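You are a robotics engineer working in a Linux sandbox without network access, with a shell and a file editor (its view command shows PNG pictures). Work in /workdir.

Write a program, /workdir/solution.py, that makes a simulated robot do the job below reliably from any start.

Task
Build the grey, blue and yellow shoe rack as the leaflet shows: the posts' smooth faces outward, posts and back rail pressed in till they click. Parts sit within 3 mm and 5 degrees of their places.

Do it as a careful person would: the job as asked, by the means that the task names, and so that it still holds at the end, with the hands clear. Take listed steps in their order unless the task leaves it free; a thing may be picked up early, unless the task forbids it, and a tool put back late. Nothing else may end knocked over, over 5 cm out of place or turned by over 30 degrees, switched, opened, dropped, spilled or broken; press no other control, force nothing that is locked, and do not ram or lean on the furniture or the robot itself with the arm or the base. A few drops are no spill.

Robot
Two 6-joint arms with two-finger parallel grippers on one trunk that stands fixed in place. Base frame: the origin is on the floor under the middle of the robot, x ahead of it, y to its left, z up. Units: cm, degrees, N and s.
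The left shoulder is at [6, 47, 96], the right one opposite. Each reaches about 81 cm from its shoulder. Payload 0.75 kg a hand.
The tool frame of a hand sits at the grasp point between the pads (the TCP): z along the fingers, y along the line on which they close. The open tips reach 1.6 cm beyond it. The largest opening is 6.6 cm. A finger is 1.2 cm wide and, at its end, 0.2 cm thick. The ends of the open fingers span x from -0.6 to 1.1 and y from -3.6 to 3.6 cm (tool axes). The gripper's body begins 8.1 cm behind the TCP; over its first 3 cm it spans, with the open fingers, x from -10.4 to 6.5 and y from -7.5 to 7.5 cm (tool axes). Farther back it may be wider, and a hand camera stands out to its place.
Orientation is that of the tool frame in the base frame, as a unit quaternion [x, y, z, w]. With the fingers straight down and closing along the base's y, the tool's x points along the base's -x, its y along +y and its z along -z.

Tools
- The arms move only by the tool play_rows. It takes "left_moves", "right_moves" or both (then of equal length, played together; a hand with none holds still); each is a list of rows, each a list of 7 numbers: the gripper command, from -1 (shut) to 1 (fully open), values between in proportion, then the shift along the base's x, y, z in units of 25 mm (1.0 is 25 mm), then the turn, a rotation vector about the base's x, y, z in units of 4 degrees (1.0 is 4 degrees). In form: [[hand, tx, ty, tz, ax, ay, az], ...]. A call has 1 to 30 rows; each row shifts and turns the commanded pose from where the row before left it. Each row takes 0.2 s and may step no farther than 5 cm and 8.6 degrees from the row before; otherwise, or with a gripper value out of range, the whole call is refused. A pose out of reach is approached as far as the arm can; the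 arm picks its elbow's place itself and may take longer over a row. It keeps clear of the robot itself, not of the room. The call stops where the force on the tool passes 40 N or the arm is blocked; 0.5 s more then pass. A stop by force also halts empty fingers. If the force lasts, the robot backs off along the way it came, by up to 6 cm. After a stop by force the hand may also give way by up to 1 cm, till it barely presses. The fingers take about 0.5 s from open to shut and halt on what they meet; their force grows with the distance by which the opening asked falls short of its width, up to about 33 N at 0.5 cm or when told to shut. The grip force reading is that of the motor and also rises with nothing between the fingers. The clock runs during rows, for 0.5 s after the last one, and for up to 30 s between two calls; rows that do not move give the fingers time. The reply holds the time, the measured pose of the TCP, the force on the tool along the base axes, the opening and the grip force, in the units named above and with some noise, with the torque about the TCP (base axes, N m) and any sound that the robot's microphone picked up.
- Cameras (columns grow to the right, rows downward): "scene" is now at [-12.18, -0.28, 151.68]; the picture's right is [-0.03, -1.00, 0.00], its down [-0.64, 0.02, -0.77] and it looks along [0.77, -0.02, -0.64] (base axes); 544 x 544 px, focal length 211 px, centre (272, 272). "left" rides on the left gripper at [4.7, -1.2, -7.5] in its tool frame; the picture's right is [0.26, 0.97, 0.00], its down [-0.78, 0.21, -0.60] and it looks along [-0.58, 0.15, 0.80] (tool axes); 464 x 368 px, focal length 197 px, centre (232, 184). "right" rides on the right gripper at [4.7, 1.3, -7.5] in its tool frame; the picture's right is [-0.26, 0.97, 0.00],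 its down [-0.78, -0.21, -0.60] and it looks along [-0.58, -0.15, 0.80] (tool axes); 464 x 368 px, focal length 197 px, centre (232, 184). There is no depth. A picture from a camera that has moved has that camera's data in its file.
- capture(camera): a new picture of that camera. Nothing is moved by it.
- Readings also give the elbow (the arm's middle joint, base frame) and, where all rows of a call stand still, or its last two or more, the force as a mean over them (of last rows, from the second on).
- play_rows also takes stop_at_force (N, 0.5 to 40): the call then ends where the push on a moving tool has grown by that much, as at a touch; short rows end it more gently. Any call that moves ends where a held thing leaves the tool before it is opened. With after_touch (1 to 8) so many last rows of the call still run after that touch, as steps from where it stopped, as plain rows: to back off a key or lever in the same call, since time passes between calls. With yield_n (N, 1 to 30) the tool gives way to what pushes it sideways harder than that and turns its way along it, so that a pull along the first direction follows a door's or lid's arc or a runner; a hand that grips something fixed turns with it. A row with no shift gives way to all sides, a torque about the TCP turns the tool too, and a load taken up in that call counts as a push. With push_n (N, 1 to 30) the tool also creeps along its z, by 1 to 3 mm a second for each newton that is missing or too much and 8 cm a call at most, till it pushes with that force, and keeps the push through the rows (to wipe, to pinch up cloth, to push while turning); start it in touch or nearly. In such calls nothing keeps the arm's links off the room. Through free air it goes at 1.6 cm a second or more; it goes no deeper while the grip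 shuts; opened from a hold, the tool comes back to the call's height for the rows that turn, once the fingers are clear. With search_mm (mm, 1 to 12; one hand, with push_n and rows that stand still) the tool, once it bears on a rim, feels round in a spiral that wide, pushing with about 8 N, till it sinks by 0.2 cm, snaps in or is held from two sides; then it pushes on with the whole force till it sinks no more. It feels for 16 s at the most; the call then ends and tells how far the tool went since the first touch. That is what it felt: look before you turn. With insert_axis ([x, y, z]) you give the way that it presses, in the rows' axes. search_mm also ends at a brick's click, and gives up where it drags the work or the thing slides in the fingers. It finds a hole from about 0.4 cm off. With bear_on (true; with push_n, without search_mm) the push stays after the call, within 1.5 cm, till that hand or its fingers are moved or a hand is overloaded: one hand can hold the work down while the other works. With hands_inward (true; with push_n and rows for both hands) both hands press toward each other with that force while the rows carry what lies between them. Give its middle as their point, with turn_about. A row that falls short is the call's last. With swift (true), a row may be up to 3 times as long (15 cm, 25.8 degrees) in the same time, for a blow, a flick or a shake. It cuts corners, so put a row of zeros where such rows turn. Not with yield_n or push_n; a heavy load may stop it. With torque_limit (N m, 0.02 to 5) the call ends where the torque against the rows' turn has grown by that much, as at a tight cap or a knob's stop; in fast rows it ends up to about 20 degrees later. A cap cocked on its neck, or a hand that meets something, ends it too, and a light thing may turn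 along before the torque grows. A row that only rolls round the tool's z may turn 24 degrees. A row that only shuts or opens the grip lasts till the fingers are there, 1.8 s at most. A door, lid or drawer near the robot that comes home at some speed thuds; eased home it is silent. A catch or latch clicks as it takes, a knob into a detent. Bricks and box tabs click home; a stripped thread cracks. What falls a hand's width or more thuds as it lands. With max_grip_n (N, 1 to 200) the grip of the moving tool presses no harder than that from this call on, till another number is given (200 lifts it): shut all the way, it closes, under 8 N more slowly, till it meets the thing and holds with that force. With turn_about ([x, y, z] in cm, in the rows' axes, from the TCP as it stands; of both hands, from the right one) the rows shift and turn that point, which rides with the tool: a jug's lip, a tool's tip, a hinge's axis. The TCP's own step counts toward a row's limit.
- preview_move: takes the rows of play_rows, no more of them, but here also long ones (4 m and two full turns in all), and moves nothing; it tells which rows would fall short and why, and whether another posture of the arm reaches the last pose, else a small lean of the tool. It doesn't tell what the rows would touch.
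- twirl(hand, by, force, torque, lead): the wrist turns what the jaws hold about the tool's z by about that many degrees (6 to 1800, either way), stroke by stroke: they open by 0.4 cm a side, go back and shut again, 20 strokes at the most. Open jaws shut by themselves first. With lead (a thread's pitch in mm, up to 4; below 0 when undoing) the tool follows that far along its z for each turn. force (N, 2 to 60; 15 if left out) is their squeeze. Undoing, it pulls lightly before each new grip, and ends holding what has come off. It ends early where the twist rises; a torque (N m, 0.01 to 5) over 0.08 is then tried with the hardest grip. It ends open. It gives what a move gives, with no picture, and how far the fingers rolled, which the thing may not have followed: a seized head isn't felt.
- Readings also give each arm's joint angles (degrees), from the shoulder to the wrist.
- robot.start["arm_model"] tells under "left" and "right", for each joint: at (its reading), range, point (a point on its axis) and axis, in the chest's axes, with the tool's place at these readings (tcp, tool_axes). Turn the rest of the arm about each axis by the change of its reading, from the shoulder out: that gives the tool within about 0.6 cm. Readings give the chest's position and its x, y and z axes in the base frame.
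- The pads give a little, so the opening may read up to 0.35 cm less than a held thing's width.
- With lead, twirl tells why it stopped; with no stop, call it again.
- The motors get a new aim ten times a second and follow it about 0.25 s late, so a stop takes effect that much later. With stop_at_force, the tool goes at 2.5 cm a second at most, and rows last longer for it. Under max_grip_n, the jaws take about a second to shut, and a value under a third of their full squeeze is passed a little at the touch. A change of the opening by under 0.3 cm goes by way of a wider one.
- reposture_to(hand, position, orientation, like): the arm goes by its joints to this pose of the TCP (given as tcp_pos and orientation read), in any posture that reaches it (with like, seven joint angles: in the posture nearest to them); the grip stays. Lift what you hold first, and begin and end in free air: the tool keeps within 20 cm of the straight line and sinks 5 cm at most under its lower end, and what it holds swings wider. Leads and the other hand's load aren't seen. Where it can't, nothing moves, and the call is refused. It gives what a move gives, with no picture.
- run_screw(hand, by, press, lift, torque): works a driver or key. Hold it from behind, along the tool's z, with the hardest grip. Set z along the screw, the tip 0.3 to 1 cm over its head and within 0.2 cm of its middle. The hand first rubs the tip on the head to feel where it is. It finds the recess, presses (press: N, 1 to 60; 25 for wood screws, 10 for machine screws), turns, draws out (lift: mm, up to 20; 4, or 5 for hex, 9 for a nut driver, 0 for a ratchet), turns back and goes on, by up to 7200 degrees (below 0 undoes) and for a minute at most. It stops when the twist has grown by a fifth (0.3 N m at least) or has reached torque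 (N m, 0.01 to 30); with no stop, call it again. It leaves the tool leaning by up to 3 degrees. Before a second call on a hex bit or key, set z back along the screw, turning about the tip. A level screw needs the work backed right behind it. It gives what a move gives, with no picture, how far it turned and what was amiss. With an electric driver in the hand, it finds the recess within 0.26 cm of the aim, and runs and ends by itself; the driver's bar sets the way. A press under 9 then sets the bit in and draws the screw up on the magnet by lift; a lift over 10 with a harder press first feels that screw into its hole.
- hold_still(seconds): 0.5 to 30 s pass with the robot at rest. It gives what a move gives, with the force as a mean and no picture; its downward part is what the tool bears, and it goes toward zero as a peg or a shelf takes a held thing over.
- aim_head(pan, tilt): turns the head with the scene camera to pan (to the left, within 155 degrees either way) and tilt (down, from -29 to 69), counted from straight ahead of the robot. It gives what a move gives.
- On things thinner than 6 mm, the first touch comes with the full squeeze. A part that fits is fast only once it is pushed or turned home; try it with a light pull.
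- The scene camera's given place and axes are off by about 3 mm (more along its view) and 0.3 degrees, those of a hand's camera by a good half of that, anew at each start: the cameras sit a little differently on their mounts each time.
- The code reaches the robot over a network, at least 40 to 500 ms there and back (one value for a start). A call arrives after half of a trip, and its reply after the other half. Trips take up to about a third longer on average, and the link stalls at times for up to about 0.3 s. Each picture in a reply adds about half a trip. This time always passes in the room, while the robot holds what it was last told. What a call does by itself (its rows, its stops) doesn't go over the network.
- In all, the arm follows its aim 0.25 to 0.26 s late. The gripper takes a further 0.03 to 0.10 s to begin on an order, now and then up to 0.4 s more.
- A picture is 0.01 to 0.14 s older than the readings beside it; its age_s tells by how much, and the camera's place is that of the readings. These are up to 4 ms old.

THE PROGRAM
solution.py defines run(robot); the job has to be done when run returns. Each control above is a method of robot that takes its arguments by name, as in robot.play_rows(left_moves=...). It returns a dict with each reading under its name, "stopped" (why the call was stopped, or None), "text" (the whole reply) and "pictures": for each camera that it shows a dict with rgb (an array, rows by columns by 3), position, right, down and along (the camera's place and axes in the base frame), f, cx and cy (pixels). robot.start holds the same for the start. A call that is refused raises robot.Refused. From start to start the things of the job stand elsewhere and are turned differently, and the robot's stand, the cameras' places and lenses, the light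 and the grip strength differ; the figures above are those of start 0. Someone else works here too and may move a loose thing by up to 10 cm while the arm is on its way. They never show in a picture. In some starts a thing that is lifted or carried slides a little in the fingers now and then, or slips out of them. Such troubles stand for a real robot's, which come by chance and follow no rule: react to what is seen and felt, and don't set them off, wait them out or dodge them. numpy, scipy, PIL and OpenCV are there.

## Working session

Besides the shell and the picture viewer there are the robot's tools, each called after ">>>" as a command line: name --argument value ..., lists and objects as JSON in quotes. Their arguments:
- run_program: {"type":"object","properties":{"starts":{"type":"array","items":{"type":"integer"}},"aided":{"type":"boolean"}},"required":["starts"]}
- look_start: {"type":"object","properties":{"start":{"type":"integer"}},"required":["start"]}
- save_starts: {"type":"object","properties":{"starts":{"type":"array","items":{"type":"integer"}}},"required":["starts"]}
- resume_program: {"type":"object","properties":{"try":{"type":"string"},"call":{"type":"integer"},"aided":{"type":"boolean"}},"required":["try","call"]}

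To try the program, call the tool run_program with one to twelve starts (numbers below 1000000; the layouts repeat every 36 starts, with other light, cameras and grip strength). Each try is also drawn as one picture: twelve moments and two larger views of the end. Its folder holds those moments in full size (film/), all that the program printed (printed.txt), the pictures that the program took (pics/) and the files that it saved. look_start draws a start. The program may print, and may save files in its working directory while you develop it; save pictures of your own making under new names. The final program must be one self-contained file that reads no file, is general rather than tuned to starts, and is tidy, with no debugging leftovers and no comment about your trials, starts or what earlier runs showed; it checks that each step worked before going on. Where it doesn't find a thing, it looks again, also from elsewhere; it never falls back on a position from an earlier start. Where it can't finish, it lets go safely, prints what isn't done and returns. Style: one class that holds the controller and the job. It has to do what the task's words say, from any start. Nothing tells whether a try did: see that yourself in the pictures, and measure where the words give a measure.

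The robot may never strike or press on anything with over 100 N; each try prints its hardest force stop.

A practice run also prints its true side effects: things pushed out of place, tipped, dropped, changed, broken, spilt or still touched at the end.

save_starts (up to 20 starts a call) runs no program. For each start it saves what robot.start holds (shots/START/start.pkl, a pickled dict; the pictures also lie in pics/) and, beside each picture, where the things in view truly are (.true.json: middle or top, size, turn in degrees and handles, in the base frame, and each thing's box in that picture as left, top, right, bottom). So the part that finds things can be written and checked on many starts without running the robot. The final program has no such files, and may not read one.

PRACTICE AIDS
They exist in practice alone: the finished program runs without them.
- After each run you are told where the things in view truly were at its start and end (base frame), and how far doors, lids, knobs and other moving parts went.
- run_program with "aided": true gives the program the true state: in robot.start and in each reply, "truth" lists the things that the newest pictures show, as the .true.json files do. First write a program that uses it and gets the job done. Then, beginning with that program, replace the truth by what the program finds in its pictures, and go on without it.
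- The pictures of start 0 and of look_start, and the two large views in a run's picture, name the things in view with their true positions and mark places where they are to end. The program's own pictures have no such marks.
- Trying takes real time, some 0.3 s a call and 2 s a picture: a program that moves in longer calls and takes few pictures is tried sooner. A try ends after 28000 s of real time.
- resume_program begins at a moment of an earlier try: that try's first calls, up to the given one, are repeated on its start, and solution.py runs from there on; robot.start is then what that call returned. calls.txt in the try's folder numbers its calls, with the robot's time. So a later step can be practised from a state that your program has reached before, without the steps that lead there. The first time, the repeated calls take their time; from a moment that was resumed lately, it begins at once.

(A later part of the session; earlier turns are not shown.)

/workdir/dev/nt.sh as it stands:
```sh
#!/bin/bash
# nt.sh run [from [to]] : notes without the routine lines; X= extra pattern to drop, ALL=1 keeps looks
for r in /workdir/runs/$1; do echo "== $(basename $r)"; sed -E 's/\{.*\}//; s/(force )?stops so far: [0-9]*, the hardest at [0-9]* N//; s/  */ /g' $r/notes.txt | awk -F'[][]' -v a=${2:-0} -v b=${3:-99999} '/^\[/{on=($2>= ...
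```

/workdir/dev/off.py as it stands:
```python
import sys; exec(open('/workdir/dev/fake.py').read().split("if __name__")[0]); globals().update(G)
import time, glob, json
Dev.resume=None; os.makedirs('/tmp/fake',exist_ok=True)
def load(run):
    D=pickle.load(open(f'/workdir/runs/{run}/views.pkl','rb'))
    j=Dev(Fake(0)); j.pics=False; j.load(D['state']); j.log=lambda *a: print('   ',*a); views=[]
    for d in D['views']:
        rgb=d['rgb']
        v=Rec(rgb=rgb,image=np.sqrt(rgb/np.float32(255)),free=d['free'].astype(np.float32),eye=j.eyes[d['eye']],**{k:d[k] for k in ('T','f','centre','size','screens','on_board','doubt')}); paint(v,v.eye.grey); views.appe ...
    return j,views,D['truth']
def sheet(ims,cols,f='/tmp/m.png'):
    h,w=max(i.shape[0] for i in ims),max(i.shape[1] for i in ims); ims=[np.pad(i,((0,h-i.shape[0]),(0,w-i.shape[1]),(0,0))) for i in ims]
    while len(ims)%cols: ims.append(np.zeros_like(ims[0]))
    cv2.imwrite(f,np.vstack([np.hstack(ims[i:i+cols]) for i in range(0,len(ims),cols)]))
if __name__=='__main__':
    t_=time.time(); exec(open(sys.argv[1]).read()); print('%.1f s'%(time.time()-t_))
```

```bash
cd /workdir; cp dev/keep_final_049.py solution.py; cat src/f_plan.py; W=190 dev/nt.sh 050_start1091 150 200 | head -60; ls runs/050_start1091/dbg | tail -12
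```

```text
    # ------------------------------------------------------------ choosing grips and places

    def tool_costs(self, hand, thing, poses, tools, widths, give=0.0):
        """What each tool pose against a part costs if that rests at the first pose and is held at the others;
        inf where it won't do. The margins are less by give."""
        tools = np.array(poses) @ tools[:, None]
        q = joints_for(hand, np.concatenate([tools, *[backed(tools[:, :1], back) for back in (1.2, 2.6, BACK)]], 1))
        loose, cost = slack(q).min(1) + 4 * give, np.full(len(tools), np.inf)
        solid = self.obstacles([thing.name, *SIDES])
        for width in np.unique(widths[loose > 1]):
            some = np.flatnonzero((loose > 1) & (widths == width))
            spheres = closing_spheres(hand, width)
            # The fingertips may come close to things; the rest of the hand needs more room.
            depth = -spheres[:, 2]
            margin = 0.25 * ramp(depth, -1, 1) + (0.55 + give / 2) * ramp(depth, 2, 8) - give
            spheres = spheres + np.outer(margin, (0, 0, 0, 1))
            room = room_for(hand, q[some].reshape(-1, 6), spheres, solid, 1.5).reshape(len(some), -1).min(1)
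            tightness = 0.8 * (1 - ramp(room, 0, 1.2)) + 1.2 * (1 - ramp(loose[some], 1, 14))
            cost[some] = np.where(room > 0.05, tightness, np.inf)
        return cost

    def pick_costs(self, hand, thing, daring, T):
        """For each grip, what it costs to take a part that rests at T with it, and the best tool pose and width."""
        grips, picks = grips_of(thing.kind), picks_of(thing.kind, daring > 0)
        # The fingertips may touch what the part lies on.
        poses = [frame(rise * EZ) @ T for rise in ((0.3, 5, 12) if thing.kind == 'shelf' and daring else (0.4, 3))]
        each = picks.cost + self.tool_costs(hand, thing, poses, picks.T, picks.width, 0.35 * max(daring - 1, 0))
        cost, tools, widths = np.full(len(grips.width), np.inf), grips.T.copy(), grips.width.copy()
        for k in np.argsort(-each):
            cost[picks.grip[k]], tools[picks.grip[k]], widths[picks.grip[k]] = each[k], picks.T[k], picks.width[k]
        return grips.hold + cost + thing.blame, tools, widths

    def can_pick(self, thing, daring, T):
        return any(np.isfinite(self.pick_costs(hand, thing, daring, T)[0]).any() for hand in SIDES)

    def meeting(self, thing, tools, widths):
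        """A pose in the air at which both hands can hold a part, by the given tool poses against it."""
        count, board = 1500, self.board.T[:3, 3]
        ways = {hand: tool[:3, 2] for hand, tool in tools.items()}
        across = unit(apply(tools['left'], -HAND * EZ) - apply(tools['right'], -HAND * EZ))
        onward = unit(np.cross(across, np.cross(ways['right'] + ways['left'] + 1e-3, across)))
        turns = spin(1, self.rng.uniform(-180, 180, count) * (1 if ways['left'] @ ways['right'] < -0.6 else 0.35) + 40)
        turns = Rotation.from_rotvec(self.rng.normal(size=(count, 3)) * 18, degrees=True).as_matrix() @ turns
        places = self.rng.uniform((board[0] - 10, -12, 86), (board[0] + 12, 12, 124), (count, 3))
        poses = frame(places, turns @ np.array([onward, across, np.cross(onward, across)])) @ frame(-thing.middle)
        q = {hand: joints_for(hand, np.stack([poses @ tool, backed(poses @ tool, BACK)], 1))
             for hand, tool in tools.items()}
        loose = np.minimum(slack(q['left']), slack(q['right'])).min(1)
        score = np.minimum(loose, 22) - 0.25 * places[:, 2] - 0.3 * np.abs(places[:, 0] - board[0])
        if thing.kind == 'shelf':
            score -= 25 * (1 - np.abs(poses[:, 2, 2]))
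        best = np.flatnonzero(loose > 6)
        best = best[np.argsort(-score[best])[:200]]
        solid, part = self.obstacles([thing.name, *SIDES]), beads(thing.solid, 1.2)
        for some in (best[:30], best[30:]):
            if len(some):
                room = [room_for(hand, q[hand][some, k], hand_spheres(hand, opening_for(widths[hand])), solid)
                        for hand in SIDES for k in (0, 1)]
                clear = np.min([*room, clearance(apply(poses[some], part[:, :3]), part[:, 3], solid)], 0) > 3
                if clear.any():
                    return poses[some[clear.argmax()]]
        return None

    def chain_of_grips(self, thing, goals, daring):
        """The cheapest chain of grips, from hand to hand, that brings a part to one of the goals (lists of poses)."""
        grips, hands = grips_of(thing.kind), list(SIDES)
        n, press = len(grips.width), grips.press + thing.blame
        cost = np.zeros((2 * n + 2, 2 * n + 2))
        source, sink, tools = 2 * n, 2 * n + 1, np.concatenate([grips.T, grips.T])
        passing = lambda room: np.where(room > 0.6, 3 + grips.hold + 1.5 * (1 - ramp(room, 0.6, 2)), 0)
        cost[:n, n:source] = cost[n:source, :n] = passing(grips.apart)
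        first, widths = tools.copy(), np.tile(grips.width, 2)
        for k, hand in enumerate(hands):
            own, others = slice(k * n, k * n + n), slice(n - k * n, 2 * n - k * n)
            if self.arms[hand].held is thing:
                held = k * n + thing.grip
                tools[held] = first[held] = inv(thing.T)
                cost[source, held] = 1
                cost[held, others] = passing(room_beside(grips, tools[held], grips.width[thing.grip]))
            elif not self.holder(thing):
                cost[source, own], first[own], widths[own] = self.pick_costs(hand, thing, daring, self.pose(thing))
            placing = [press + self.tool_costs(hand, thing, goal, tools[own], grips.width) for goal in goals]
            cost[own, sink] = 1 + (np.min(placing, 0) if goals else 0)
            if self.arms[hand].held is thing and goals:
                cost[held, sink] = 1 + press[thing.grip] + self.goal_costs(thing, goals).min()
        cost[~np.isfinite(cost)] = 0
        cost[source] += cost[source] > 0
        meetings = {}
        for _ in range(40):
            lengths, before = dijkstra(cost, indices=source, return_predecessors=True)
            if not np.isfinite(lengths[sink]):
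                break
            chain = [before[sink]]
            while before[chain[0]] != source:
                chain.insert(0, before[chain[0]])
            for a, b in zip(chain, chain[1:]):
                if (a, b) not in meetings:
                    meetings[a, b] = self.meeting(thing, {hands[k // n]: tools[k] for k in (a, b)},
                                                  {hands[k // n]: grips.width[k % n] for k in (a, b)})
                if meetings[a, b] is None:
                    cost[a, b] = cost[b, a] = 0
                    break
            else:
                steps = [Rec(hand=hands[k // n], grip=k % n, tool=first[k], width=widths[k]) for k in chain[:1]]
                steps += [Rec(hand=hands[k // n], grip=k % n, tool=tools[k], width=grips.width[k % n], T=meetings[a, k])
                          for a, k in zip(chain, chain[1:])]
                return Rec(cost=lengths[sink] + 3 * daring, steps=steps)
        return None

    def plan_grips(self, thing, goals, most=3):
        """A chain of grips, with as little daring in the pick as will do; None if there is none."""
        for daring in range(1 if self.holder(thing) else most + 1):
            plan = self.chain_of_grips(thing, goals, daring)
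            if plan:
                return plan
        return None

    def goal_costs(self, part, goals):
        """What each goal costs with the grip in which a part is held."""
        tool, width = inv(part.T)[None], grips_of(part.kind).width[[part.grip]]
        return np.concatenate([self.tool_costs(self.holder(part), part, goal, tool, width, 0.4) for goal in goals])

    def viewpoint(self, hand, points, skip, near, avoid=None, keep_off=(), steep=0.55):
        """A clear tool pose from which the hand's camera sees the points well."""
        count, arm, at = 5000, self.arms[hand], points.mean(0)
        if not arm.held:
            self.shape_hand(hand, 6.6)
        way = unit(self.rng.normal(size=(count, 3)) * (1, 1, 0.7) + unit(at - shoulder(hand)) * (1, 1, 0)
                   - 2 * steep ** 2 * EZ)
        down = unit(np.cross(way, np.cross(self.rng.normal(size=(count, 3)) - 0.7 * EZ, way)))
        R = np.stack([down, np.cross(way, down), way], -1) @ spin(1, self.rng.uniform(6, 30, count))
        distance = near + 28 * self.rng.uniform(size=count) ** 2.5
        eyes = at - way * distance[:, None]
        tools = frame(eyes - R @ self.eyes[hand].T[:3, 3], R)
        q = joints_for(hand, tools)
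        score = -distance / near - norm(q - arm.q) / 400 - 6 * steep * np.maximum(np.abs(way[:, 2] + steep) - 0.15, 0)
        if avoid is not None:
            score -= 3 * (way @ avoid) ** 2
        best, eye = np.flatnonzero(slack(q) > 5), self.eyes[hand]
        uv = pixels(eye.lens, apply(inv(tools[best] @ eye.T), points))
        shown = lookup(clear_of_fingers(eye.lens, eye.T, arm.width), uv) * inside(eye.lens, uv, 12)
        score[best] += 3 * shown.mean(-1)
        best = best[np.argsort(-score[best])]
        solid = joined([self.obstacles([hand, arm.held and arm.held.name]), *keep_off])
        screens, choice = joined(self.solids([hand, *skip]).values()), None
        for first in range(0, len(best), 60):
            if choice and choice[0] > score[best[first]] - 0.3:
                break
            some = best[first:first + 60]
            for k in some[room_for(hand, q[some], self.riders(hand), solid) > 2.8][:20]:
                merit = score[k] - 3 * shadowed(eyes[k], points, screens).mean()
                if choice is None or merit > choice[0]:
                    choice = merit, tools[k]
        if choice is None:
            raise Trouble(f'no viewpoint for the {hand} camera')
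        return choice[1]
== 050_start1091
[153] TRUTH grey corner post 1 known None off [-0.3 1.3 0. ] tilt 0
[153] MARK mount grey corner post 1
[159] take right grey corner post 2 [-1.7 0. 6.5] [ 0.9 0. -0.3] 3.6 at [ 44. -26. 83.] [ 0.3 -0.8 -0.5]
[163] width 3.7
[166] TROUBLE the grey corner post 2 has slipped out of the fingers
[166] MARK recover
[168] board 0.90 0.89 [0.02 0.07 0.03] [ 0.02 0.01 -0.05]
[169] nothing grey corner post 2
[176] vanished grey corner post 2 [ 24.54 -12.28 79.07]
[180] found grey corner post 2 [ 2.64 -35.21 1.61] 0.80/0.90/0.6 0.80/0.81/0.7 0.72/0.63/0.8
[180] MARK mount grey corner post 1
[182] TROUBLE the grey corner post 2 lies where no hand can move it
[182] MARK recover
[184] board 0.90 0.90 [ 0. -0.11 0.02] [0.02 0.02 0.01]
[184] MARK mount grey corner post 1
[184] TROUBLE the grey corner post 2 lies where no hand can move it
[184] MARK recover
[185] board 0.91 0.90 [-0.04 -0.11 0.05] [ 0.02 -0.01 0.02]
[185] MARK mount grey corner post 1
[185] TROUBLE the grey corner post 2 lies where no hand can move it
[185] MARK recover
[186] board 0.91 0.90 [-0.05 -0.11 0.05] [ 0.02 -0.01 0.01]
[186] MARK mount grey corner post 1
[186] TROUBLE the grey corner post 2 lies where no hand can move it
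[186] MARK recover
[187] board 0.91 0.90 [-0. -0.12 0.03] [0.03 0.01 0. ]
[187] MARK mount grey corner post 1
[187] TROUBLE the grey corner post 2 lies where no hand can move it
[187] MARK recover
[188] board 0.91 0.90 [-0. -0.09 0.03] [ 0.01 0.01 -0. ]
[188] MARK mount grey corner post 1
[188] TROUBLE the grey corner post 2 lies where no hand can move it
[188] MARK recover
[189] board 0.90 0.90 [-0.02 -0.1 0.04] [0.02 0.01 0.01]
[189] MARK mount grey corner post 1
[189] TROUBLE the grey corner post 2 lies where no hand can move it
[189] MARK recover
[190] board 0.90 0.91 [-0. -0.1 0.03] [0.02 0.01 0. ]
[190] MARK mount grey corner post 1
[190] TROUBLE the grey corner post 2 lies where no hand can move it
[190] MARK recover
[191] board 0.89 0.90 [-0.01 -0.1 0.03] [0.02 0.01 0.01]
[191] MARK mount grey corner post 1
[191] TROUBLE the grey corner post 2 lies where no hand can move it
[191] VERDICT 1 [0.13 0. 1. ] BAD 
180.jpg
180.png
182.jpg
182.png
184.png
185.png
186.png
187.png
188.png
189.png
190.png
191.png
```

View /workdir/runs/050_start1091/film.png

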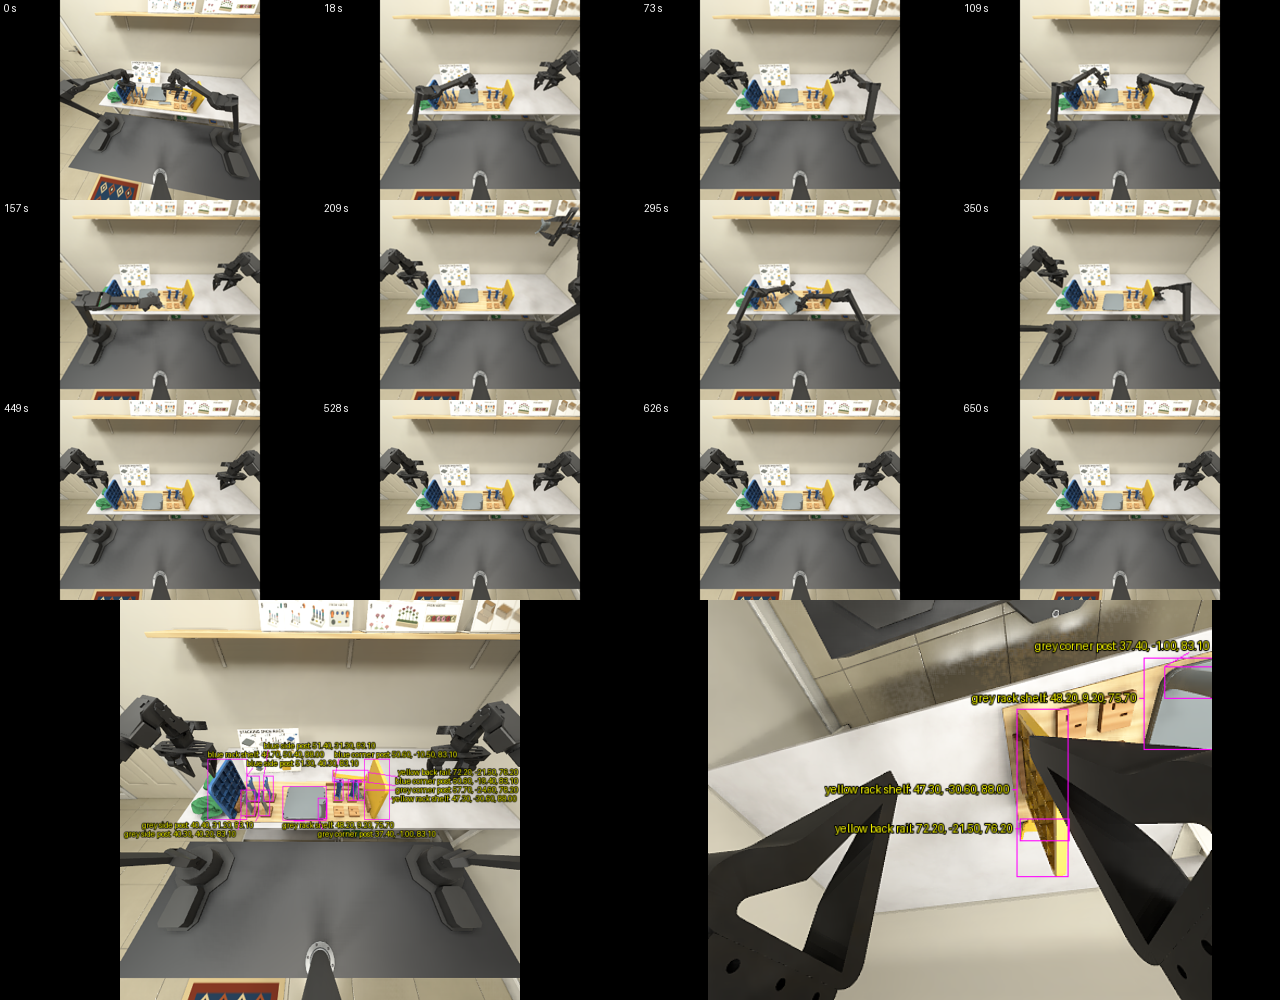

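```bash
cd /workdir; python3 dev/plan.py "
j=state('050_start1091',180)
p=j.things['grey corner post 2']; print(j.pose(p).round(2), j.board.T.round(2))
for t in j.loose_parts(): print(t.name, j.centre(t).round(1), norm(j.centre(t)-j.centre(p)).round(1))
for hide in ([],['blue corner post 2'],['blue corner post 2','blue corner post 1'],['blue corner post 2','blue corner post 1','yellow rail'],['yellow shelf']):
    for h in hide: j.things[h].known=False
    print(hide,[j.can_pick(p,d,j.pose(p)) for d in (0,1,3)], end=' ')
    def park(h): raise KeyError('ok')
    j.park=park; j.log=lambda *a: print(*a,end=' ')
    try: j.coax(p)
    except Exception as e: print(repr(e))
    for h in hide: j.things[h].known=True
"; python3 - <<'E'
import cv2
im=cv2.imread('/workdir/runs/050_start1091/dbg/182.jpg'); im2=cv2.imread('/workdir/runs/050_start1091/dbg/180.png')
import numpy as np
cv2.imwrite('/tmp/m.png',np.hstack([im,im2]) if im.shape==im2.shape else im2)
E
```

```text
[[  0.34  -0.33   0.88  52.56]
 [  0.24   0.94   0.26 -25.27]
 [ -0.91   0.12   0.4   73.39]
 [  0.     0.     0.     1.  ]] [[ 1.   -0.01  0.   50.85]
 [ 0.01  1.    0.   10.76]
 [-0.   -0.    1.   74.88]
 [ 0.    0.    0.    1.  ]]
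grey corner post 2 [ 57.8 -23.9  77.1] 0.0
blue corner post 1 [ 51.1 -10.3  83.1] 16.3
blue corner post 2 [ 51.3 -19.2  83.1] 10.0
grey side post 1 [40.1 32.1 83.1] 59.0
grey side post 2 [40.  41.  83.1] 67.6
blue side post 1 [51.1 32.2 83.1] 56.8
blue side post 2 [51.  41.1 83.1] 65.7
blue shelf [46.3 51.3 87.9] 76.9
yellow shelf [ 47.4 -29.9  88. ] 16.2
yellow rail [ 72.6 -20.8  76. ] 15.1
[] [False, False, False] Trouble('the grey corner post 2 lies where no hand can move it')
['blue corner post 2'] [True, True, True] drag right grey corner post 2 [-12.   0.   0.] [ 0.39 -0.23 -0.89] KeyError('ok')
['blue corner post 2', 'blue corner post 1'] [True, True, True] drag right grey corner post 2 [-3.46 -2.    0.  ] [ 0.35 -0.25 -0.9 ] KeyError('ok')
['blue corner post 2', 'blue corner post 1', 'yellow rail'] [True, True, True] drag right grey corner post 2 [-3.46 -2.    0.  ] [ 0.43 -0.3  -0.85] KeyError('ok')
['yellow shelf'] [True, True, True] drag right grey corner post 2 [-0. -4.  0.] [ 0.03  0.37 -0.93] KeyError('ok')
42.5 s
```

View /tmp/m.png

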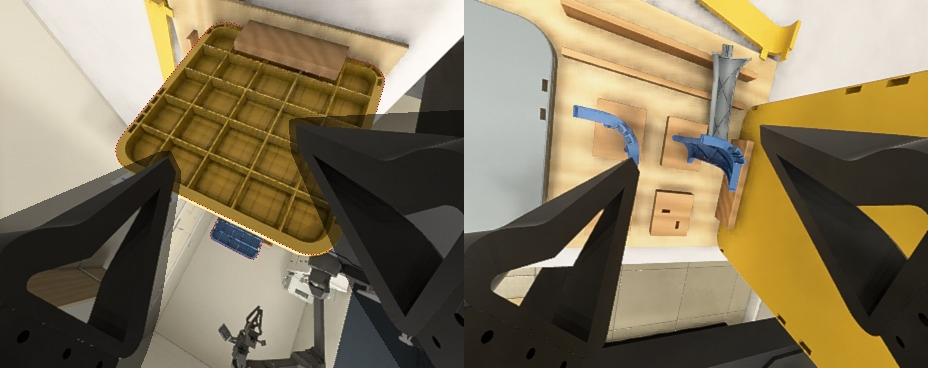

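```bash
cd /workdir; ALL=1 W=260 dev/nt.sh 050_start1085 590 640 | grep -v "look\|board" | head -50; python3 dev/cl.py 050_start1085 597 608; cat src/c_arm.py
```

```text
== 050_start1085
[593] bearings yellow shelf blue side post 1 grey side post 1
[593] take right yellow rail [-7.5 -0.4 2.7] [ 0.5 0. -0.9] 0.8 at [ 44. -9. 126.] [ 0.5 0.7 -0.6]
[600] play left 8 stops so far: 1 | stopped in row 8 (left hand): the arm was blocked; the commanded pose is now the measured one
[600] width 0.64
[600] MARK press yellow rail
[601] SHORT left 42 left hand : row 7 (row 7: joint 3 at its end (1 is at the shoulder); short by 0.5 cm and 4.0 degrees) | stops so far: 1
[602] SHORT left 30 left hand : row 4 (row 4: joint 3 at its end (1 is at the shoulder); short by 1.9 cm and 5.0 degrees) | stops so far: 1
[603] SHORT left 32 left hand : row 3 (row 3: joint 3 at its end (1 is at the shoulder); short by 1.1 cm and 2.0 degrees) | stops so far: 1
[604] SHORT left 31 left hand : row 4 (row 4: joint 3 at its end (1 is at the shoulder); short by 1.0 cm and 4.0 degrees) | stops so far: 1
[604] TROUBLE the left arm was stopped: row 4 (row 4: joint 3 at its end (1 is at the shoulder); short by 1.0 cm and 4.0 degrees)
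[604] MARK recover
[605] SHORT left 25 left hand : row 4 (row 4: joint 3 at its end (1 is at the shoulder); short by 2.3 cm and 8.0 degrees) | stops so far: 1
[606] SHORT left 23 left hand : row 3 (row 3: joint 3 at its end (1 is at the shoulder); short by 1.2 cm and 4.0 degrees) | stops so far: 1
[607] SHORT left 21 left hand : row 3 (row 3: joint 3 at its end (1 is at the shoulder); short by 1.2 cm and 4.0 degrees) | stops so far: 1
[608] SHORT left 20 left hand : row 3 (row 3: joint 3 at its end (1 is at the shoulder); short by 2.1 cm and 8.0 degrees) | stops so far: 1
[608] TROUBLE the left arm was stopped: row 3 (row 3: joint 3 at its end (1 is at the shoulder); short by 2.1 cm and 8.0 degrees)
[608] MARK recover
[609] SHORT left 19 left hand : row 3 (row 3: joint 3 at its end (1 is at the shoulder); short by 2.1 cm and 7.0 degrees) | stops so far: 1
[610] SHORT left 18 left hand : row 3 (row 3: joint 3 at its end (1 is at the shoulder); short by 2.2 cm and 7.0 degrees) | stops so far: 1
[611] SHORT left 17 left hand : row 3 (row 3: joint 3 at its end (1 is at the shoulder); short by 2.2 cm and 7.0 degrees) | stops so far: 1
[612] SHORT left 16 left hand : row 2 (row 2: joint 3, 5 at its end (1 is at the shoulder); short by 1.1 cm and 4.0 degrees) | stops so far: 1
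[612] TROUBLE the left arm was stopped: row 2 (row 2: joint 3, 5 at its end (1 is at the shoulder); short by 1.1 cm and 4.0 degrees)
[612] MARK recover
[613] SHORT left 15 left hand : row 2 (row 2: joint 3, 5 at its end (1 is at the shoulder); short by 1.1 cm and 4.0 degrees) | stops so far: 1
[614] SHORT left 15 left hand : row 1 (row 1: joint 3, 5 at its end (1 is at the shoulder); short by 0.6 cm and 2.0 degrees) | stops so far: 1
[615] SHORT left 15 left hand : row 1 (row 1: joint 3, 5 at its end (1 is at the shoulder); short by 0.6 cm and 2.0 degrees) | stops so far: 1
[616] SHORT left 15 left hand : row 1 (row 1: joint 3, 5 at its end (1 is at the shoulder); short by 0.5 cm and 2.0 degrees) | stops so far: 1
[616] TROUBLE the left arm was stopped: row 1 (row 1: joint 3, 5 at its end (1 is at the shoulder); short by 0.5 cm and 2.0 degrees)
[616] MARK recover
[617] SHORT left 15 left hand : row 1 (row 1: joint 3, 5 at its end (1 is at the shoulder); short by 0.5 cm and 2.0 degrees) | stops so far: 1
[618] SHORT left 15 left hand : row 1 (row 1: joint 3, 5 at its end (1 is at the shoulder); short by 0.5 cm and 2.0 degrees) | stops so far: 1
[619] SHORT left 15 left hand : row 1 (row 1: joint 3, 5 at its end (1 is at the shoulder); short by 0.6 cm and 2.0 degrees) | stops so far: 1
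[620] SHORT left 15 left hand : row 1 (row 1: joint 3, 5 at its end (1 is at the shoulder); short by 0.5 cm and 2.0 degrees) | stops so far: 1
[620] TROUBLE the left arm was stopped: row 1 (row 1: joint 3, 5 at its end (1 is at the shoulder); short by 0.5 cm and 2.0 degrees)
[620] MARK recover
[621] SHORT left 14 left hand : row 1 (row 1: joint 3, 5 at its end (1 is at the shoulder); short by 0.6 cm and 2.0 degrees) | stops so far: 1
[622] SHORT left 14 left hand : row 1 (row 1: joint 3, 5 at its end (1 is at the shoulder); short by 0.6 cm and 2.0 degrees) | stops so far: 1
[623] SHORT left 14 left hand : row 1 (row 1: joint 3, 5 at its end (1 is at the shoulder); short by 0.6 cm and 2.0 degrees) | stops so far: 1
[624] SHORT left 14 left hand : row 1 (row 1: joint 3, 5 at its end (1 is at the shoulder); short by 0.6 cm and 2.0 degrees) | stops so far: 1
[624] TROUBLE the left arm was stopped: row 1 (row 1: joint 3, 5 at its end (1 is at the shoulder); short by 0.6 cm and 2.0 degrees)
[624] MARK recover
[625] SHORT left 14 left hand : row 1 (row 1: joint 3, 5 at its end (1 is at the shoulder); short by 0.6 cm and 2.0 degrees) | stops so far: 1
[626] SHORT left 14 left hand : row 1 (row 1: joint 3, 5 at its end (1 is at the shoulder); short by 0.6 cm and 2.0 degrees) | stops so far: 1
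[627] SHORT left 14 left hand : row 1 (row 1: joint 3, 5 at its end (1 is at the shoulder); short by 0.6 cm and 2.0 degrees) | stops so far: 1
[628] SHORT left 14 left hand : row 1 (row 1: joint 3, 5 at its end (1 is at the shoulder); short by 0.6 cm and 2.0 degrees) | stops so far: 1
[628] TROUBLE the left arm was stopped: row 1 (row 1: joint 3, 5 at its end (1 is at the shoulder); short by 0.6 cm and 2.0 degrees)
[628] MARK recover
[629] SHORT left 14 left hand : row 1 (row 1: joint 3, 5 at its end (1 is at the shoulder); short by 0.6 cm and 2.0 degrees) | stops so far: 1
[630] SHORT left 14 left hand : row 1 (row 1: joint 3, 5 at its end (1 is at the shoulder); short by 0.6 cm and 2.0 degrees) | stops so far: 1
597 r 3 g-0.1 d [ 0.5  0.4 -1.5] t [-1.  2. -0.]  -> [ 44.4  -8.8 125.2] F [-4. -4. -4.] w 2.98  
598 r 2 g-1.0 d [0. 0. 0.] t [0. 0. 0.]  -> [ 44.4  -8.8 125.1] F [-8. -6. -1.] w 0.73  
599 l 2 g-0.2 d [0. 0. 0.] t [0. 0. 0.]  -> [ 40.   -4.  122.2] F [ 1. -4.  3.] w 2.84  
600 l 8 g-0.2 d [-7.8  0.4  1.7] t [-1.  0.  0.]  -> [ 38.9  -4.8 121.5] F [ 1. -4.  2.] w 2.84 stopped in row 8 (left hand): the arm was blocked; the comma 
601 l 30 g-0.2 d [ 0.2 27.   0.6] t [-135.  102.   40.]  -> [ 34.5  -8.  125. ] F [ 1. -4.  2.] w 2.84  
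602 l 30 g-0.2 d [-8.5 47.8 -9.4] t [-104.   68.  156.]  -> [ 38.1  -3.7 124.8] F [-2.  7. -9.] w 2.84  
603 l 30 g-0.2 d [-12.2  43.5  -9.1] t [-69.  52. 165.]  -> [ 39.5   0.6 123.8] F [-1.  4. -6.] w 2.84  
604 l 30 g-0.2 d [-13.4  39.1  -8.1] t [-89.  53. 144.]  -> [ 41.1   5.2 124.6] F [ 2. -4.  3.] w 2.84  
605 l 25 g-0.2 d [-15.   34.7  -8.9] t [-70.  40. 137.]  -> [ 42.3   9.2 124.8] F [-2.  4. -8.] w 2.84  
606 l 23 g-0.2 d [-16.2  30.5  -9.1] t [-60.  35. 125.]  -> [ 43.   12.3 125. ] F [ 2. -3.  5.] w 2.84  
607 l 21 g-0.2 d [-16.8  27.5  -9.3] t [-53.  31. 116.]  -> [ 43.6  15.2 124.8] F [ 3. -2.  3.] w 2.84  
608 l 20 g-0.2 d [-17.3  24.6  -9.1] t [-47.  27. 108.]  -> [ 43.7  17.1 125. ] F [ 2. -3.  3.] w 2.84  


# ---------------------------------------------------------------- the arms

SIDES = {'left': -1, 'right': 1}
DOWNWARD = np.diag([-1.0, 1, -1])
UPPER, FORE, HAND = np.array([5.95, 0, 30.0]), 30.0, 19.98
# The wrist is kept bent to one side, so that every tool pose has one posture.
LOW = np.array([-80, -75, 42, -172, 12, -172.0])
HIGH = np.array([115, 68, 168, 172, 122, 172.0])
# Joint readings that a row may ask for without falling short.
STOPS = np.array([[-173, -102, 16, -173, -103, -173], [173, 69, 176, 173, 124.5, 173]])


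def other(hand):
    return 'left' if hand == 'right' else 'right'


def shoulder(hand):
    return np.array([6.0, -47.0 * SIDES[hand], 96.0])


# The platform, the mast, and the arms' mounts.
BODY = joined([boxes([(-40, 22, -62, 62, 0, 84), (-40, -4, -18, 18, 84, 165)]),
               *[boxes([(-11, 11, -11, 11, -12, -9.5), (-7, 7, -7, 7, -12, 7)], frame(shoulder(hand)))
                 for hand in SIDES]])


def spin(axis, angle):
    """Rotation matrices about a coordinate axis for an array of angles in degrees."""
    angle = np.radians(angle)
    R = np.zeros(np.shape(angle) + (3, 3))
    i, j = (axis + 1) % 3, (axis + 2) % 3
    R[..., axis, axis] = 1
    R[..., i, i] = R[..., j, j] = np.cos(angle)
    R[..., j, i] = np.sin(angle)
    R[..., i, j] = -R[..., j, i]
    return R


def links(hand, q):
    """Joint axes, joint places, elbow, wrist and tool pose for joint angles (any leading shape)."""
    q, s = np.asarray(q, float), SIDES[hand]
    waist = spin(2, s * q[..., 0])
    upper = waist @ spin(1, q[..., 1])
    fore = upper @ spin(1, q[..., 2])
    rolled = fore @ spin(2, s * q[..., 3])
    tool = rolled @ spin(1, q[..., 4]) @ spin(2, s * q[..., 5])
    elbow = shoulder(hand) + upper @ UPPER
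    wrist = elbow + FORE * fore[..., 2]
    base = np.broadcast_to(shoulder(hand), elbow.shape)
    axes = np.stack([s * waist[..., 2], waist[..., 1], waist[..., 1], s * fore[..., 2], rolled[..., 1],
                     s * tool[..., 2]], -2)
    places = np.stack([base, base, elbow, wrist, wrist, wrist], -2)
    return Rec(axes=axes, places=places, elbow=elbow, wrist=wrist, T=frame(wrist + HAND * tool[..., 2], tool))


def joints_for(hand, T):
    """Joint angles for tool poses (any leading shape); see slack for whether they can be taken."""
    s, R = SIDES[hand], T[..., :3, :3]
    w = T[..., :3, 3] - HAND * R[..., 2] - shoulder(hand)
    upper, offset = norm(UPPER), np.arctan2(UPPER[0], UPPER[2])
    bend = np.arccos(np.clip((norm(w) ** 2 - upper ** 2 - FORE ** 2) / (2 * upper * FORE), -1, 1))
    waist = np.degrees(np.arctan2(w[..., 1], w[..., 0]))
    lift = np.arctan2(norm(w[..., :2]), w[..., 2]) - np.arctan2(FORE * np.sin(bend), upper + FORE * np.cos(bend))
    M = np.swapaxes(spin(2, waist) @ spin(1, np.degrees(lift + bend)), -1, -2) @ R
    rest = np.degrees([lift - offset, bend + offset, s * np.arctan2(M[..., 1, 2], M[..., 0, 2]),
                       np.arccos(np.clip(M[..., 2, 2], -1, 1)), s * np.arctan2(M[..., 2, 1], -M[..., 2, 0])])
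    return np.stack([s * waist, *rest], -1)


def slack(q):
    """Degrees left to the nearest limit; below zero the posture is out of reach."""
    return np.minimum(q - LOW, HIGH - q).min(-1)


def hand_solid(hand, width):
    """Fingers, gripper body and cameras in the tool frame."""
    finger = np.array([(-0.6, 1.05, 0, 0.5, 0.4, 1.6), (-1.15, 1.45, 0, 1.0, -1.0, 0.4),
                       (-1.7, 2.0, 0, 1.6, -2.8, -1.0), (-2.5, 2.6, 0.2, 2.4, -8.1, -2.8)])
    finger[:, 2:4] += width / 2
    y = 1.3 * SIDES[hand]
    body = [(-2.3, 2.3, -7.5, 7.5, -11.3, -8.1), (-11.5, -2.3, -2.4, 2.4, -14, -8.6),
            (2.3, 6.7, y - 1.6, y + 1.6, -10.2, -7.1), (-3, 3, -3, 3, -22.5, -11.3)]
    return boxes([*finger, *finger * (1, 1, -1, -1, 1, 1), *body])


def limb_solid(hand, q):
    """Forearm and upper arm in the base frame."""
    arm = links(hand, q)
    fore, upper = (np.column_stack([np.cross(arm.axes[1], way), arm.axes[1], way])
                   for way in (unit(arm.wrist - arm.elbow), unit(arm.elbow - shoulder(hand))))
    return joined([boxes((-3, 3, -3.5, 3.5, -3, 32), frame(arm.elbow, fore)),
                   boxes((-5, 4, -5, 5, 0, 33), frame(shoulder(hand), upper))])


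def whole_arm(hand, T, width, grow=0.0):
    return joined([carried(T, hand_solid(hand, width), grow), limb_solid(hand, joints_for(hand, T))])


def room_for(hand, q, spheres, solid, limit=4.0):
    """Clearance from a solid of the arm at the postures q; spheres are those that ride with the tool."""
    arm = links(hand, q)
    along = np.linspace(0, 1, 9)[:, None]
    points = np.concatenate([apply(arm.T, spheres[:, :3]),
                             arm.elbow[:, None] + along * (arm.wrist - arm.elbow)[:, None]], 1)
    return clearance(points, np.r_[spheres[:, 3], np.full(9, 3.8)], solid, limit)


def strides(a, b, length):
    """Postures from a to b, so spaced that nothing on the arm goes much farther than length between two."""
    count = int(np.ceil(norm((b - a) * (0.9, 0.9, 0.7, 0.35, 0.45, 0.25)) / length))
    return np.linspace(a, b, max(count, 1) + 1)


def route(hand, start, goal, room, rng, trials=1500):
    """Postures that lead from start to goal with clearance, or None; room(q) gives the clearance of postures.
    Two trees grow toward each other. Less clearance is asked for near tight ends, and if they fail to meet."""
    ends, weights, margin = np.array([start, goal]), np.array([0.9, 0.9, 0.7, 0.3, 0.4, 0.2]), 2.5
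    tight = np.minimum(room(ends), margin) - 0.35

    def advance(a, b):
        """The free part of the straight way from a to b, and whether that is all of it."""
        q = strides(a, b, 1.5)
        for first in range(0, len(q), 16):
            some = q[first:first + 16]
            away = np.maximum(norm((some[:, None] - ends) * weights) - 2, 0)
            free = room(some) >= np.minimum(margin, (tight + 0.1 * away).min(1))
            if not free.all():
                return q[:first + free.argmin()], False
        return q, True

    def grow(tree, target):
        """Add a branch toward the target. Gives the way to its end from the root, and whether it got there."""
        way = tree[norm((np.array([way[-1] for way in tree]) - target) * weights).argmin()]
        q, arrived = advance(way[-1], target)
        if arrived or len(q) > 3:
            tree.append(way + [q[-1 if arrived else -2]])
            return tree[-1], arrived
        return None, False

    trees = [[start]], [[goal]]
    for trial in range(trials):
        margin, own, far = max(2.5 - 0.5 * (trial // 150), 1.0), trees[trial % 2], trees[1 - trial % 2]
        target = own[rng.integers(len(own))][-1]
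        if not trial:
            target = goal
        elif rng.uniform() < 0.6:
            size = rng.uniform(0.15, 1)
            T = links(hand, target).T @ frame(-12 * size * rng.uniform() * EZ)
            T = moved(T, size * (rng.normal(size=3) * 7 + (-3, 0, 16)), size * rng.normal(size=3) * 12)
            target = joints_for(hand, T)
        else:
            toward = rng.uniform() * (far[rng.integers(len(far))][-1] - target)
            target = target + toward + rng.normal(size=6) * 9 / weights
        way, _ = grow(own, np.clip(target, LOW + 2, HIGH - 2) if trial else target)
        rest, met = grow(far, way[-1]) if way else (None, False)
        if met:
            stops = (way + rest[-2::-1])[::-1 if trial % 2 else 1]
            for _ in range(2):
                marks = np.vstack([strides(a, b, 14)[:-1] for a, b in zip(stops, stops[1:])] + [goal])
                stops, k = [start], 0
                while k < len(marks) - 1:
                    k = next(i for i in range(len(marks) - 1, k, -1) if i == k + 1 or advance(marks[k], marks[i])[1])
                    stops.append(marks[k])
            return stops
    return None
```

```bash
cd /workdir; python3 dev/plan.py "
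L=pickle.load(open('/workdir/runs/050_start1085/log.pkl','rb')); C=L['calls']
for n in list(range(586,606))+[612,620]:
    name,k,r=C[n-1]
    if name!='play_rows' or 'left_moves' not in k: continue
    T=frame(r['left_tcp_pos'],Rotation.from_quat(r['left_orientation']).as_matrix())
    print(n,r['left_joint angles'],joints_for('left',T).round(0),r['left_elbow'], r['right_elbow'], r['right_tcp_pos'])
"; grep -c "blocked" runs/0[345]*/notes.txt | grep -v ":0"; grep -h "blocked" runs/0[345]*/calls.txt | head -20
```

```text
589 [52.1, 38.7, 0.0, 2.1, -28.7, 114.0, -57.7] [ 52.  30.  19. -27. 106. -53.] [20.41, 28.67, 115.78] [-0.01, -49.57, 125.51] [25.66, -40.09, 116.42]
590 [74.1, 53.5, 0.0, 2.1, -70.3, 82.1, -175.6] [  74.   44.   21.  -72.   79. -167.] [13.55, 20.19, 109.32] [-0.01, -49.57, 125.51] [25.66, -40.09, 116.42]
599 [74.0, 53.7, 0.0, 1.7, -70.6, 82.0, -175.6] [  74.   45.   20.  -72.   79. -167.] [13.79, 20.3, 108.81] [14.48, -39.79, 124.55] [44.44, -8.84, 125.15]
600 [75.6, 55.0, 0.0, 1.8, -73.5, 82.4, -175.5] [  76.   46.   20.  -75.   80. -166.] [12.97, 19.52, 108.47] [14.48, -39.79, 124.55] [44.47, -8.87, 125.16]
601 [79.2, 50.1, 0.0, 2.7, -65.1, 76.8, -139.4] [  79.   42.   19.  -67.   73. -132.] [11.06, 20.41, 110.95] [14.48, -39.79, 124.55] [44.58, -8.99, 125.13]
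602 [74.2, 47.5, 0.0, 3.1, -59.8, 83.0, -127.7] [  74.   40.   18.  -61.   79. -121.] [13.17, 21.77, 111.94] [14.48, -39.79, 124.55] [44.59, -8.98, 125.14]
603 [70.7, 45.2, 0.0, 2.8, -54.7, 92.5, -127.6] [  71.   37.   20.  -55.   88. -121.] [14.35, 22.75, 112.69] [14.48, -39.79, 124.55] [44.59, -8.97, 125.14]
604 [66.1, 42.0, 0.0, 2.7, -50.1, 98.9, -114.1] [  66.   33.   20.  -49.   93. -107.] [15.9, 24.59, 114.56] [14.48, -39.79, 124.55] [44.58, -8.96, 125.14]
605 [61.6, 39.5, 0.0, 3.0, -46.4, 104.3, -102.5] [ 62.  32.  19. -45.  99. -97.] [17.5, 25.88, 115.47] [14.48, -39.79, 124.55] [44.58, -8.96, 125.14]
612 [44.2, 32.3, 0.0, 2.0, -33.8, 124.6, -62.6] [ 44.  23.  20. -31. 117. -57.] [21.03, 32.02, 118.07] [14.48, -39.79, 124.55] [44.55, -8.93, 125.13]
620 [41.6, 30.7, 0.0, 4.1, -31.7, 125.4, -55.7] [ 42.  23.  19. -29. 119. -51.] [21.03, 33.46, 118.93] [14.48, -39.79, 124.55] [44.54, -8.9, 125.13]
0.1 s
runs/044_start1037/notes.txt:1
runs/046_start1053/notes.txt:2
runs/050_start1082/notes.txt:1
runs/050_start1085/notes.txt:1
```

```bash
cd /workdir; python3 dev/plan.py "
for run in sorted(glob.glob('/workdir/runs/03[789]_*')+glob.glob('/workdir/runs/04[0-6]_*')+glob.glob('/workdir/runs/050_*')):
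    try: C=pickle.load(open(run+'/log.pkl','rb'))['calls']
    except Exception: continue
    for h in SIDES:
        a=np.array([(n+1,r[h+'_joint angles'][3],r[h+'_joint angles'][5]) for n,(name,k,r) in enumerate(C) if h+'_joint angles' in r])
        if a[:,1].min()<28 or a[:,2].min()<4: print(run[-13:],h,'elbow min',a[:,1].min(),'first<28',a[a[:,1]<28][:6,:2].tolist(),'wrist min',a[:,2].min(), a[a[:,2]<4][:3,0])
"; ALL=1 W=200 dev/nt.sh 050_start1085 535 592 | grep -v "look\|board" | head -40
```

```text
s/037_start13 right elbow min 25.5 first<28 [[173.0, 25.5]] wrist min 34.0 []
s/037_start17 right elbow min 13.3 first<28 [[1.0, 21.9], [2.0, 13.9], [3.0, 13.3]] wrist min 29.7 []
ns/037_start7 right elbow min 13.6 first<28 [[568.0, 22.7], [569.0, 14.8], [570.0, 14.6], [571.0, 13.7], [572.0, 13.6]] wrist min 15.7 []
ns/037_start9 left elbow min 26.8 first<28 [[315.0, 27.0], [316.0, 26.8]] wrist min 21.4 []
s/038_start31 right elbow min 24.7 first<28 [[509.0, 24.7]] wrist min 18.0 []
s/038_start33 right elbow min 13.8 first<28 [[2.0, 13.8], [3.0, 16.3]] wrist min 31.4 []
s/038_start34 right elbow min 13.5 first<28 [[2.0, 15.6], [3.0, 13.5]] wrist min 24.1 []
s/038_start35 left elbow min 16.6 first<28 [[274.0, 16.6], [276.0, 18.0], [277.0, 18.0], [278.0, 18.0], [279.0, 17.9], [280.0, 17.9]] wrist min 31.9 []
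s/038_start36 right elbow min 11.9 first<28 [[2.0, 14.3], [3.0, 14.9], [4.0, 11.9], [5.0, 12.1], [7.0, 12.6], [9.0, 13.1]] wrist min 20.8 []
s/038_start50 right elbow min 24.8 first<28 [[2.0, 24.9], [3.0, 24.8]] wrist min 29.0 []
s/038_start53 right elbow min 16.6 first<28 [[2.0, 16.7], [3.0, 16.6]] wrist min 28.3 []
s/038_start59 left elbow min 14.1 first<28 [[1.0, 14.1], [2.0, 14.8]] wrist min 22.2 []
044_start1014 right elbow min 12.7 first<28 [[2.0, 12.8], [3.0, 12.7]] wrist min 13.3 []
044_start1031 left elbow min 22.0 first<28 [[1.0, 22.1], [2.0, 22.0]] wrist min 25.0 []
044_start1035 left elbow min 13.0 first<28 [[738.0, 15.5], [739.0, 13.0], [740.0, 13.9], [741.0, 13.7]] wrist min 19.0 []
044_start1041 right elbow min 13.1 first<28 [[2.0, 13.1], [3.0, 13.3]] wrist min 23.5 []
044_start1042 right elbow min 14.6 first<28 [[2.0, 14.8], [3.0, 14.6]] wrist min 25.2 []
045_start1008 right elbow min 21.9 first<28 [[2.0, 22.0], [3.0, 21.9]] wrist min 65.5 []
045_start1009 right elbow min 17.1 first<28 [[2.0, 17.5], [3.0, 17.1]] wrist min 52.8 []
045_start1012 right elbow min 13.3 first<28 [[2.0, 14.5], [3.0, 13.3]] wrist min 38.8 []
045_start1013 right elbow min 16.1 first<28 [[2.0, 16.1], [3.0, 17.1]] wrist min 48.2 []
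045_start1014 right elbow min 12.6 first<28 [[2.0, 12.7], [3.0, 12.6]] wrist min 39.4 []
045_start1022 right elbow min 15.7 first<28 [[75.0, 15.7], [76.0, 16.6], [77.0, 17.4]] wrist min 37.3 []
046_start1035 right elbow min 25.5 first<28 [[531.0, 25.6], [532.0, 25.6], [533.0, 25.5]] wrist min 25.7 []
046_start1042 right elbow min 17.6 first<28 [[2.0, 17.7], [3.0, 17.6]] wrist min 24.1 []
046_start1053 left elbow min 12.9 first<28 [[609.0, 22.2], [610.0, 22.9], [611.0, 16.9], [612.0, 12.9], [613.0, 18.2], [614.0, 17.7]] wrist min 27.8 []
050_start1070 right elbow min 25.5 first<28 [[2.0, 25.6], [3.0, 25.5]] wrist min 20.5 []
050_start1074 right elbow min 21.2 first<28 [[457.0, 21.2], [458.0, 21.5], [459.0, 21.7]] wrist min 31.1 []
050_start1077 right elbow min 16.0 first<28 [[2.0, 16.3], [3.0, 16.0]] wrist min 25.4 []
050_start1081 right elbow min 13.5 first<28 [[2.0, 15.5], [3.0, 13.5]] wrist min 17.0 []
050_start1085 left elbow min 1.7 first<28 [[583.0, 15.9], [584.0, 13.5], [589.0, 2.1], [590.0, 2.1], [591.0, 2.1], [592.0, 1.9]] wrist min 23.9 []
050_start1086 right elbow min 12.5 first<28 [[2.0, 12.6], [3.0, 12.5]] wrist min 25.9 []
050_start1091 right elbow min 14.2 first<28 [[2.0, 14.2], [3.0, 14.5], [4.0, 14.5]] wrist min 15.3 []
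6.7 s
== 050_start1085
[538] TRUTH yellow rail known right off [ 0.8 0.3 -1.5] tilt 92
[539] TRUTH yellow rail known right off [-0. 0.1 -0.2] tilt 92
[539] take left yellow rail [ 0. -0.4 2.7] [-0.5 -0. -0.9] 0.8 at [ 46. -2. 117.] [ 0.2 -1. -0.2]
[545] width 0.61
[545] MARK press yellow rail
[557] landed 0 [-0.08 0.02 0. ]
[558] stroke [-0. 0.15 -0.39]
[560] upright [ 0.1 -0.08 -0.91]
[562] upright [-0.02 -0.22 -0.72]
[571] landed 1 [-0.02 -0.08 -0. ]
[572] stroke [ 0.1 0.12 -0.85]
[574] upright [ 0.12 -0.15 -1.08]
[576] upright [ 0.04 -0.19 -1.07]
[582] TROUBLE the grey shelf has been moved
[582] MARK recover
[586] base 0.40
[586] TROUBLE the yellow shelf is not to be seen
[586] MARK recover
[588] base 0.46
[588] MARK mount yellow rail
```

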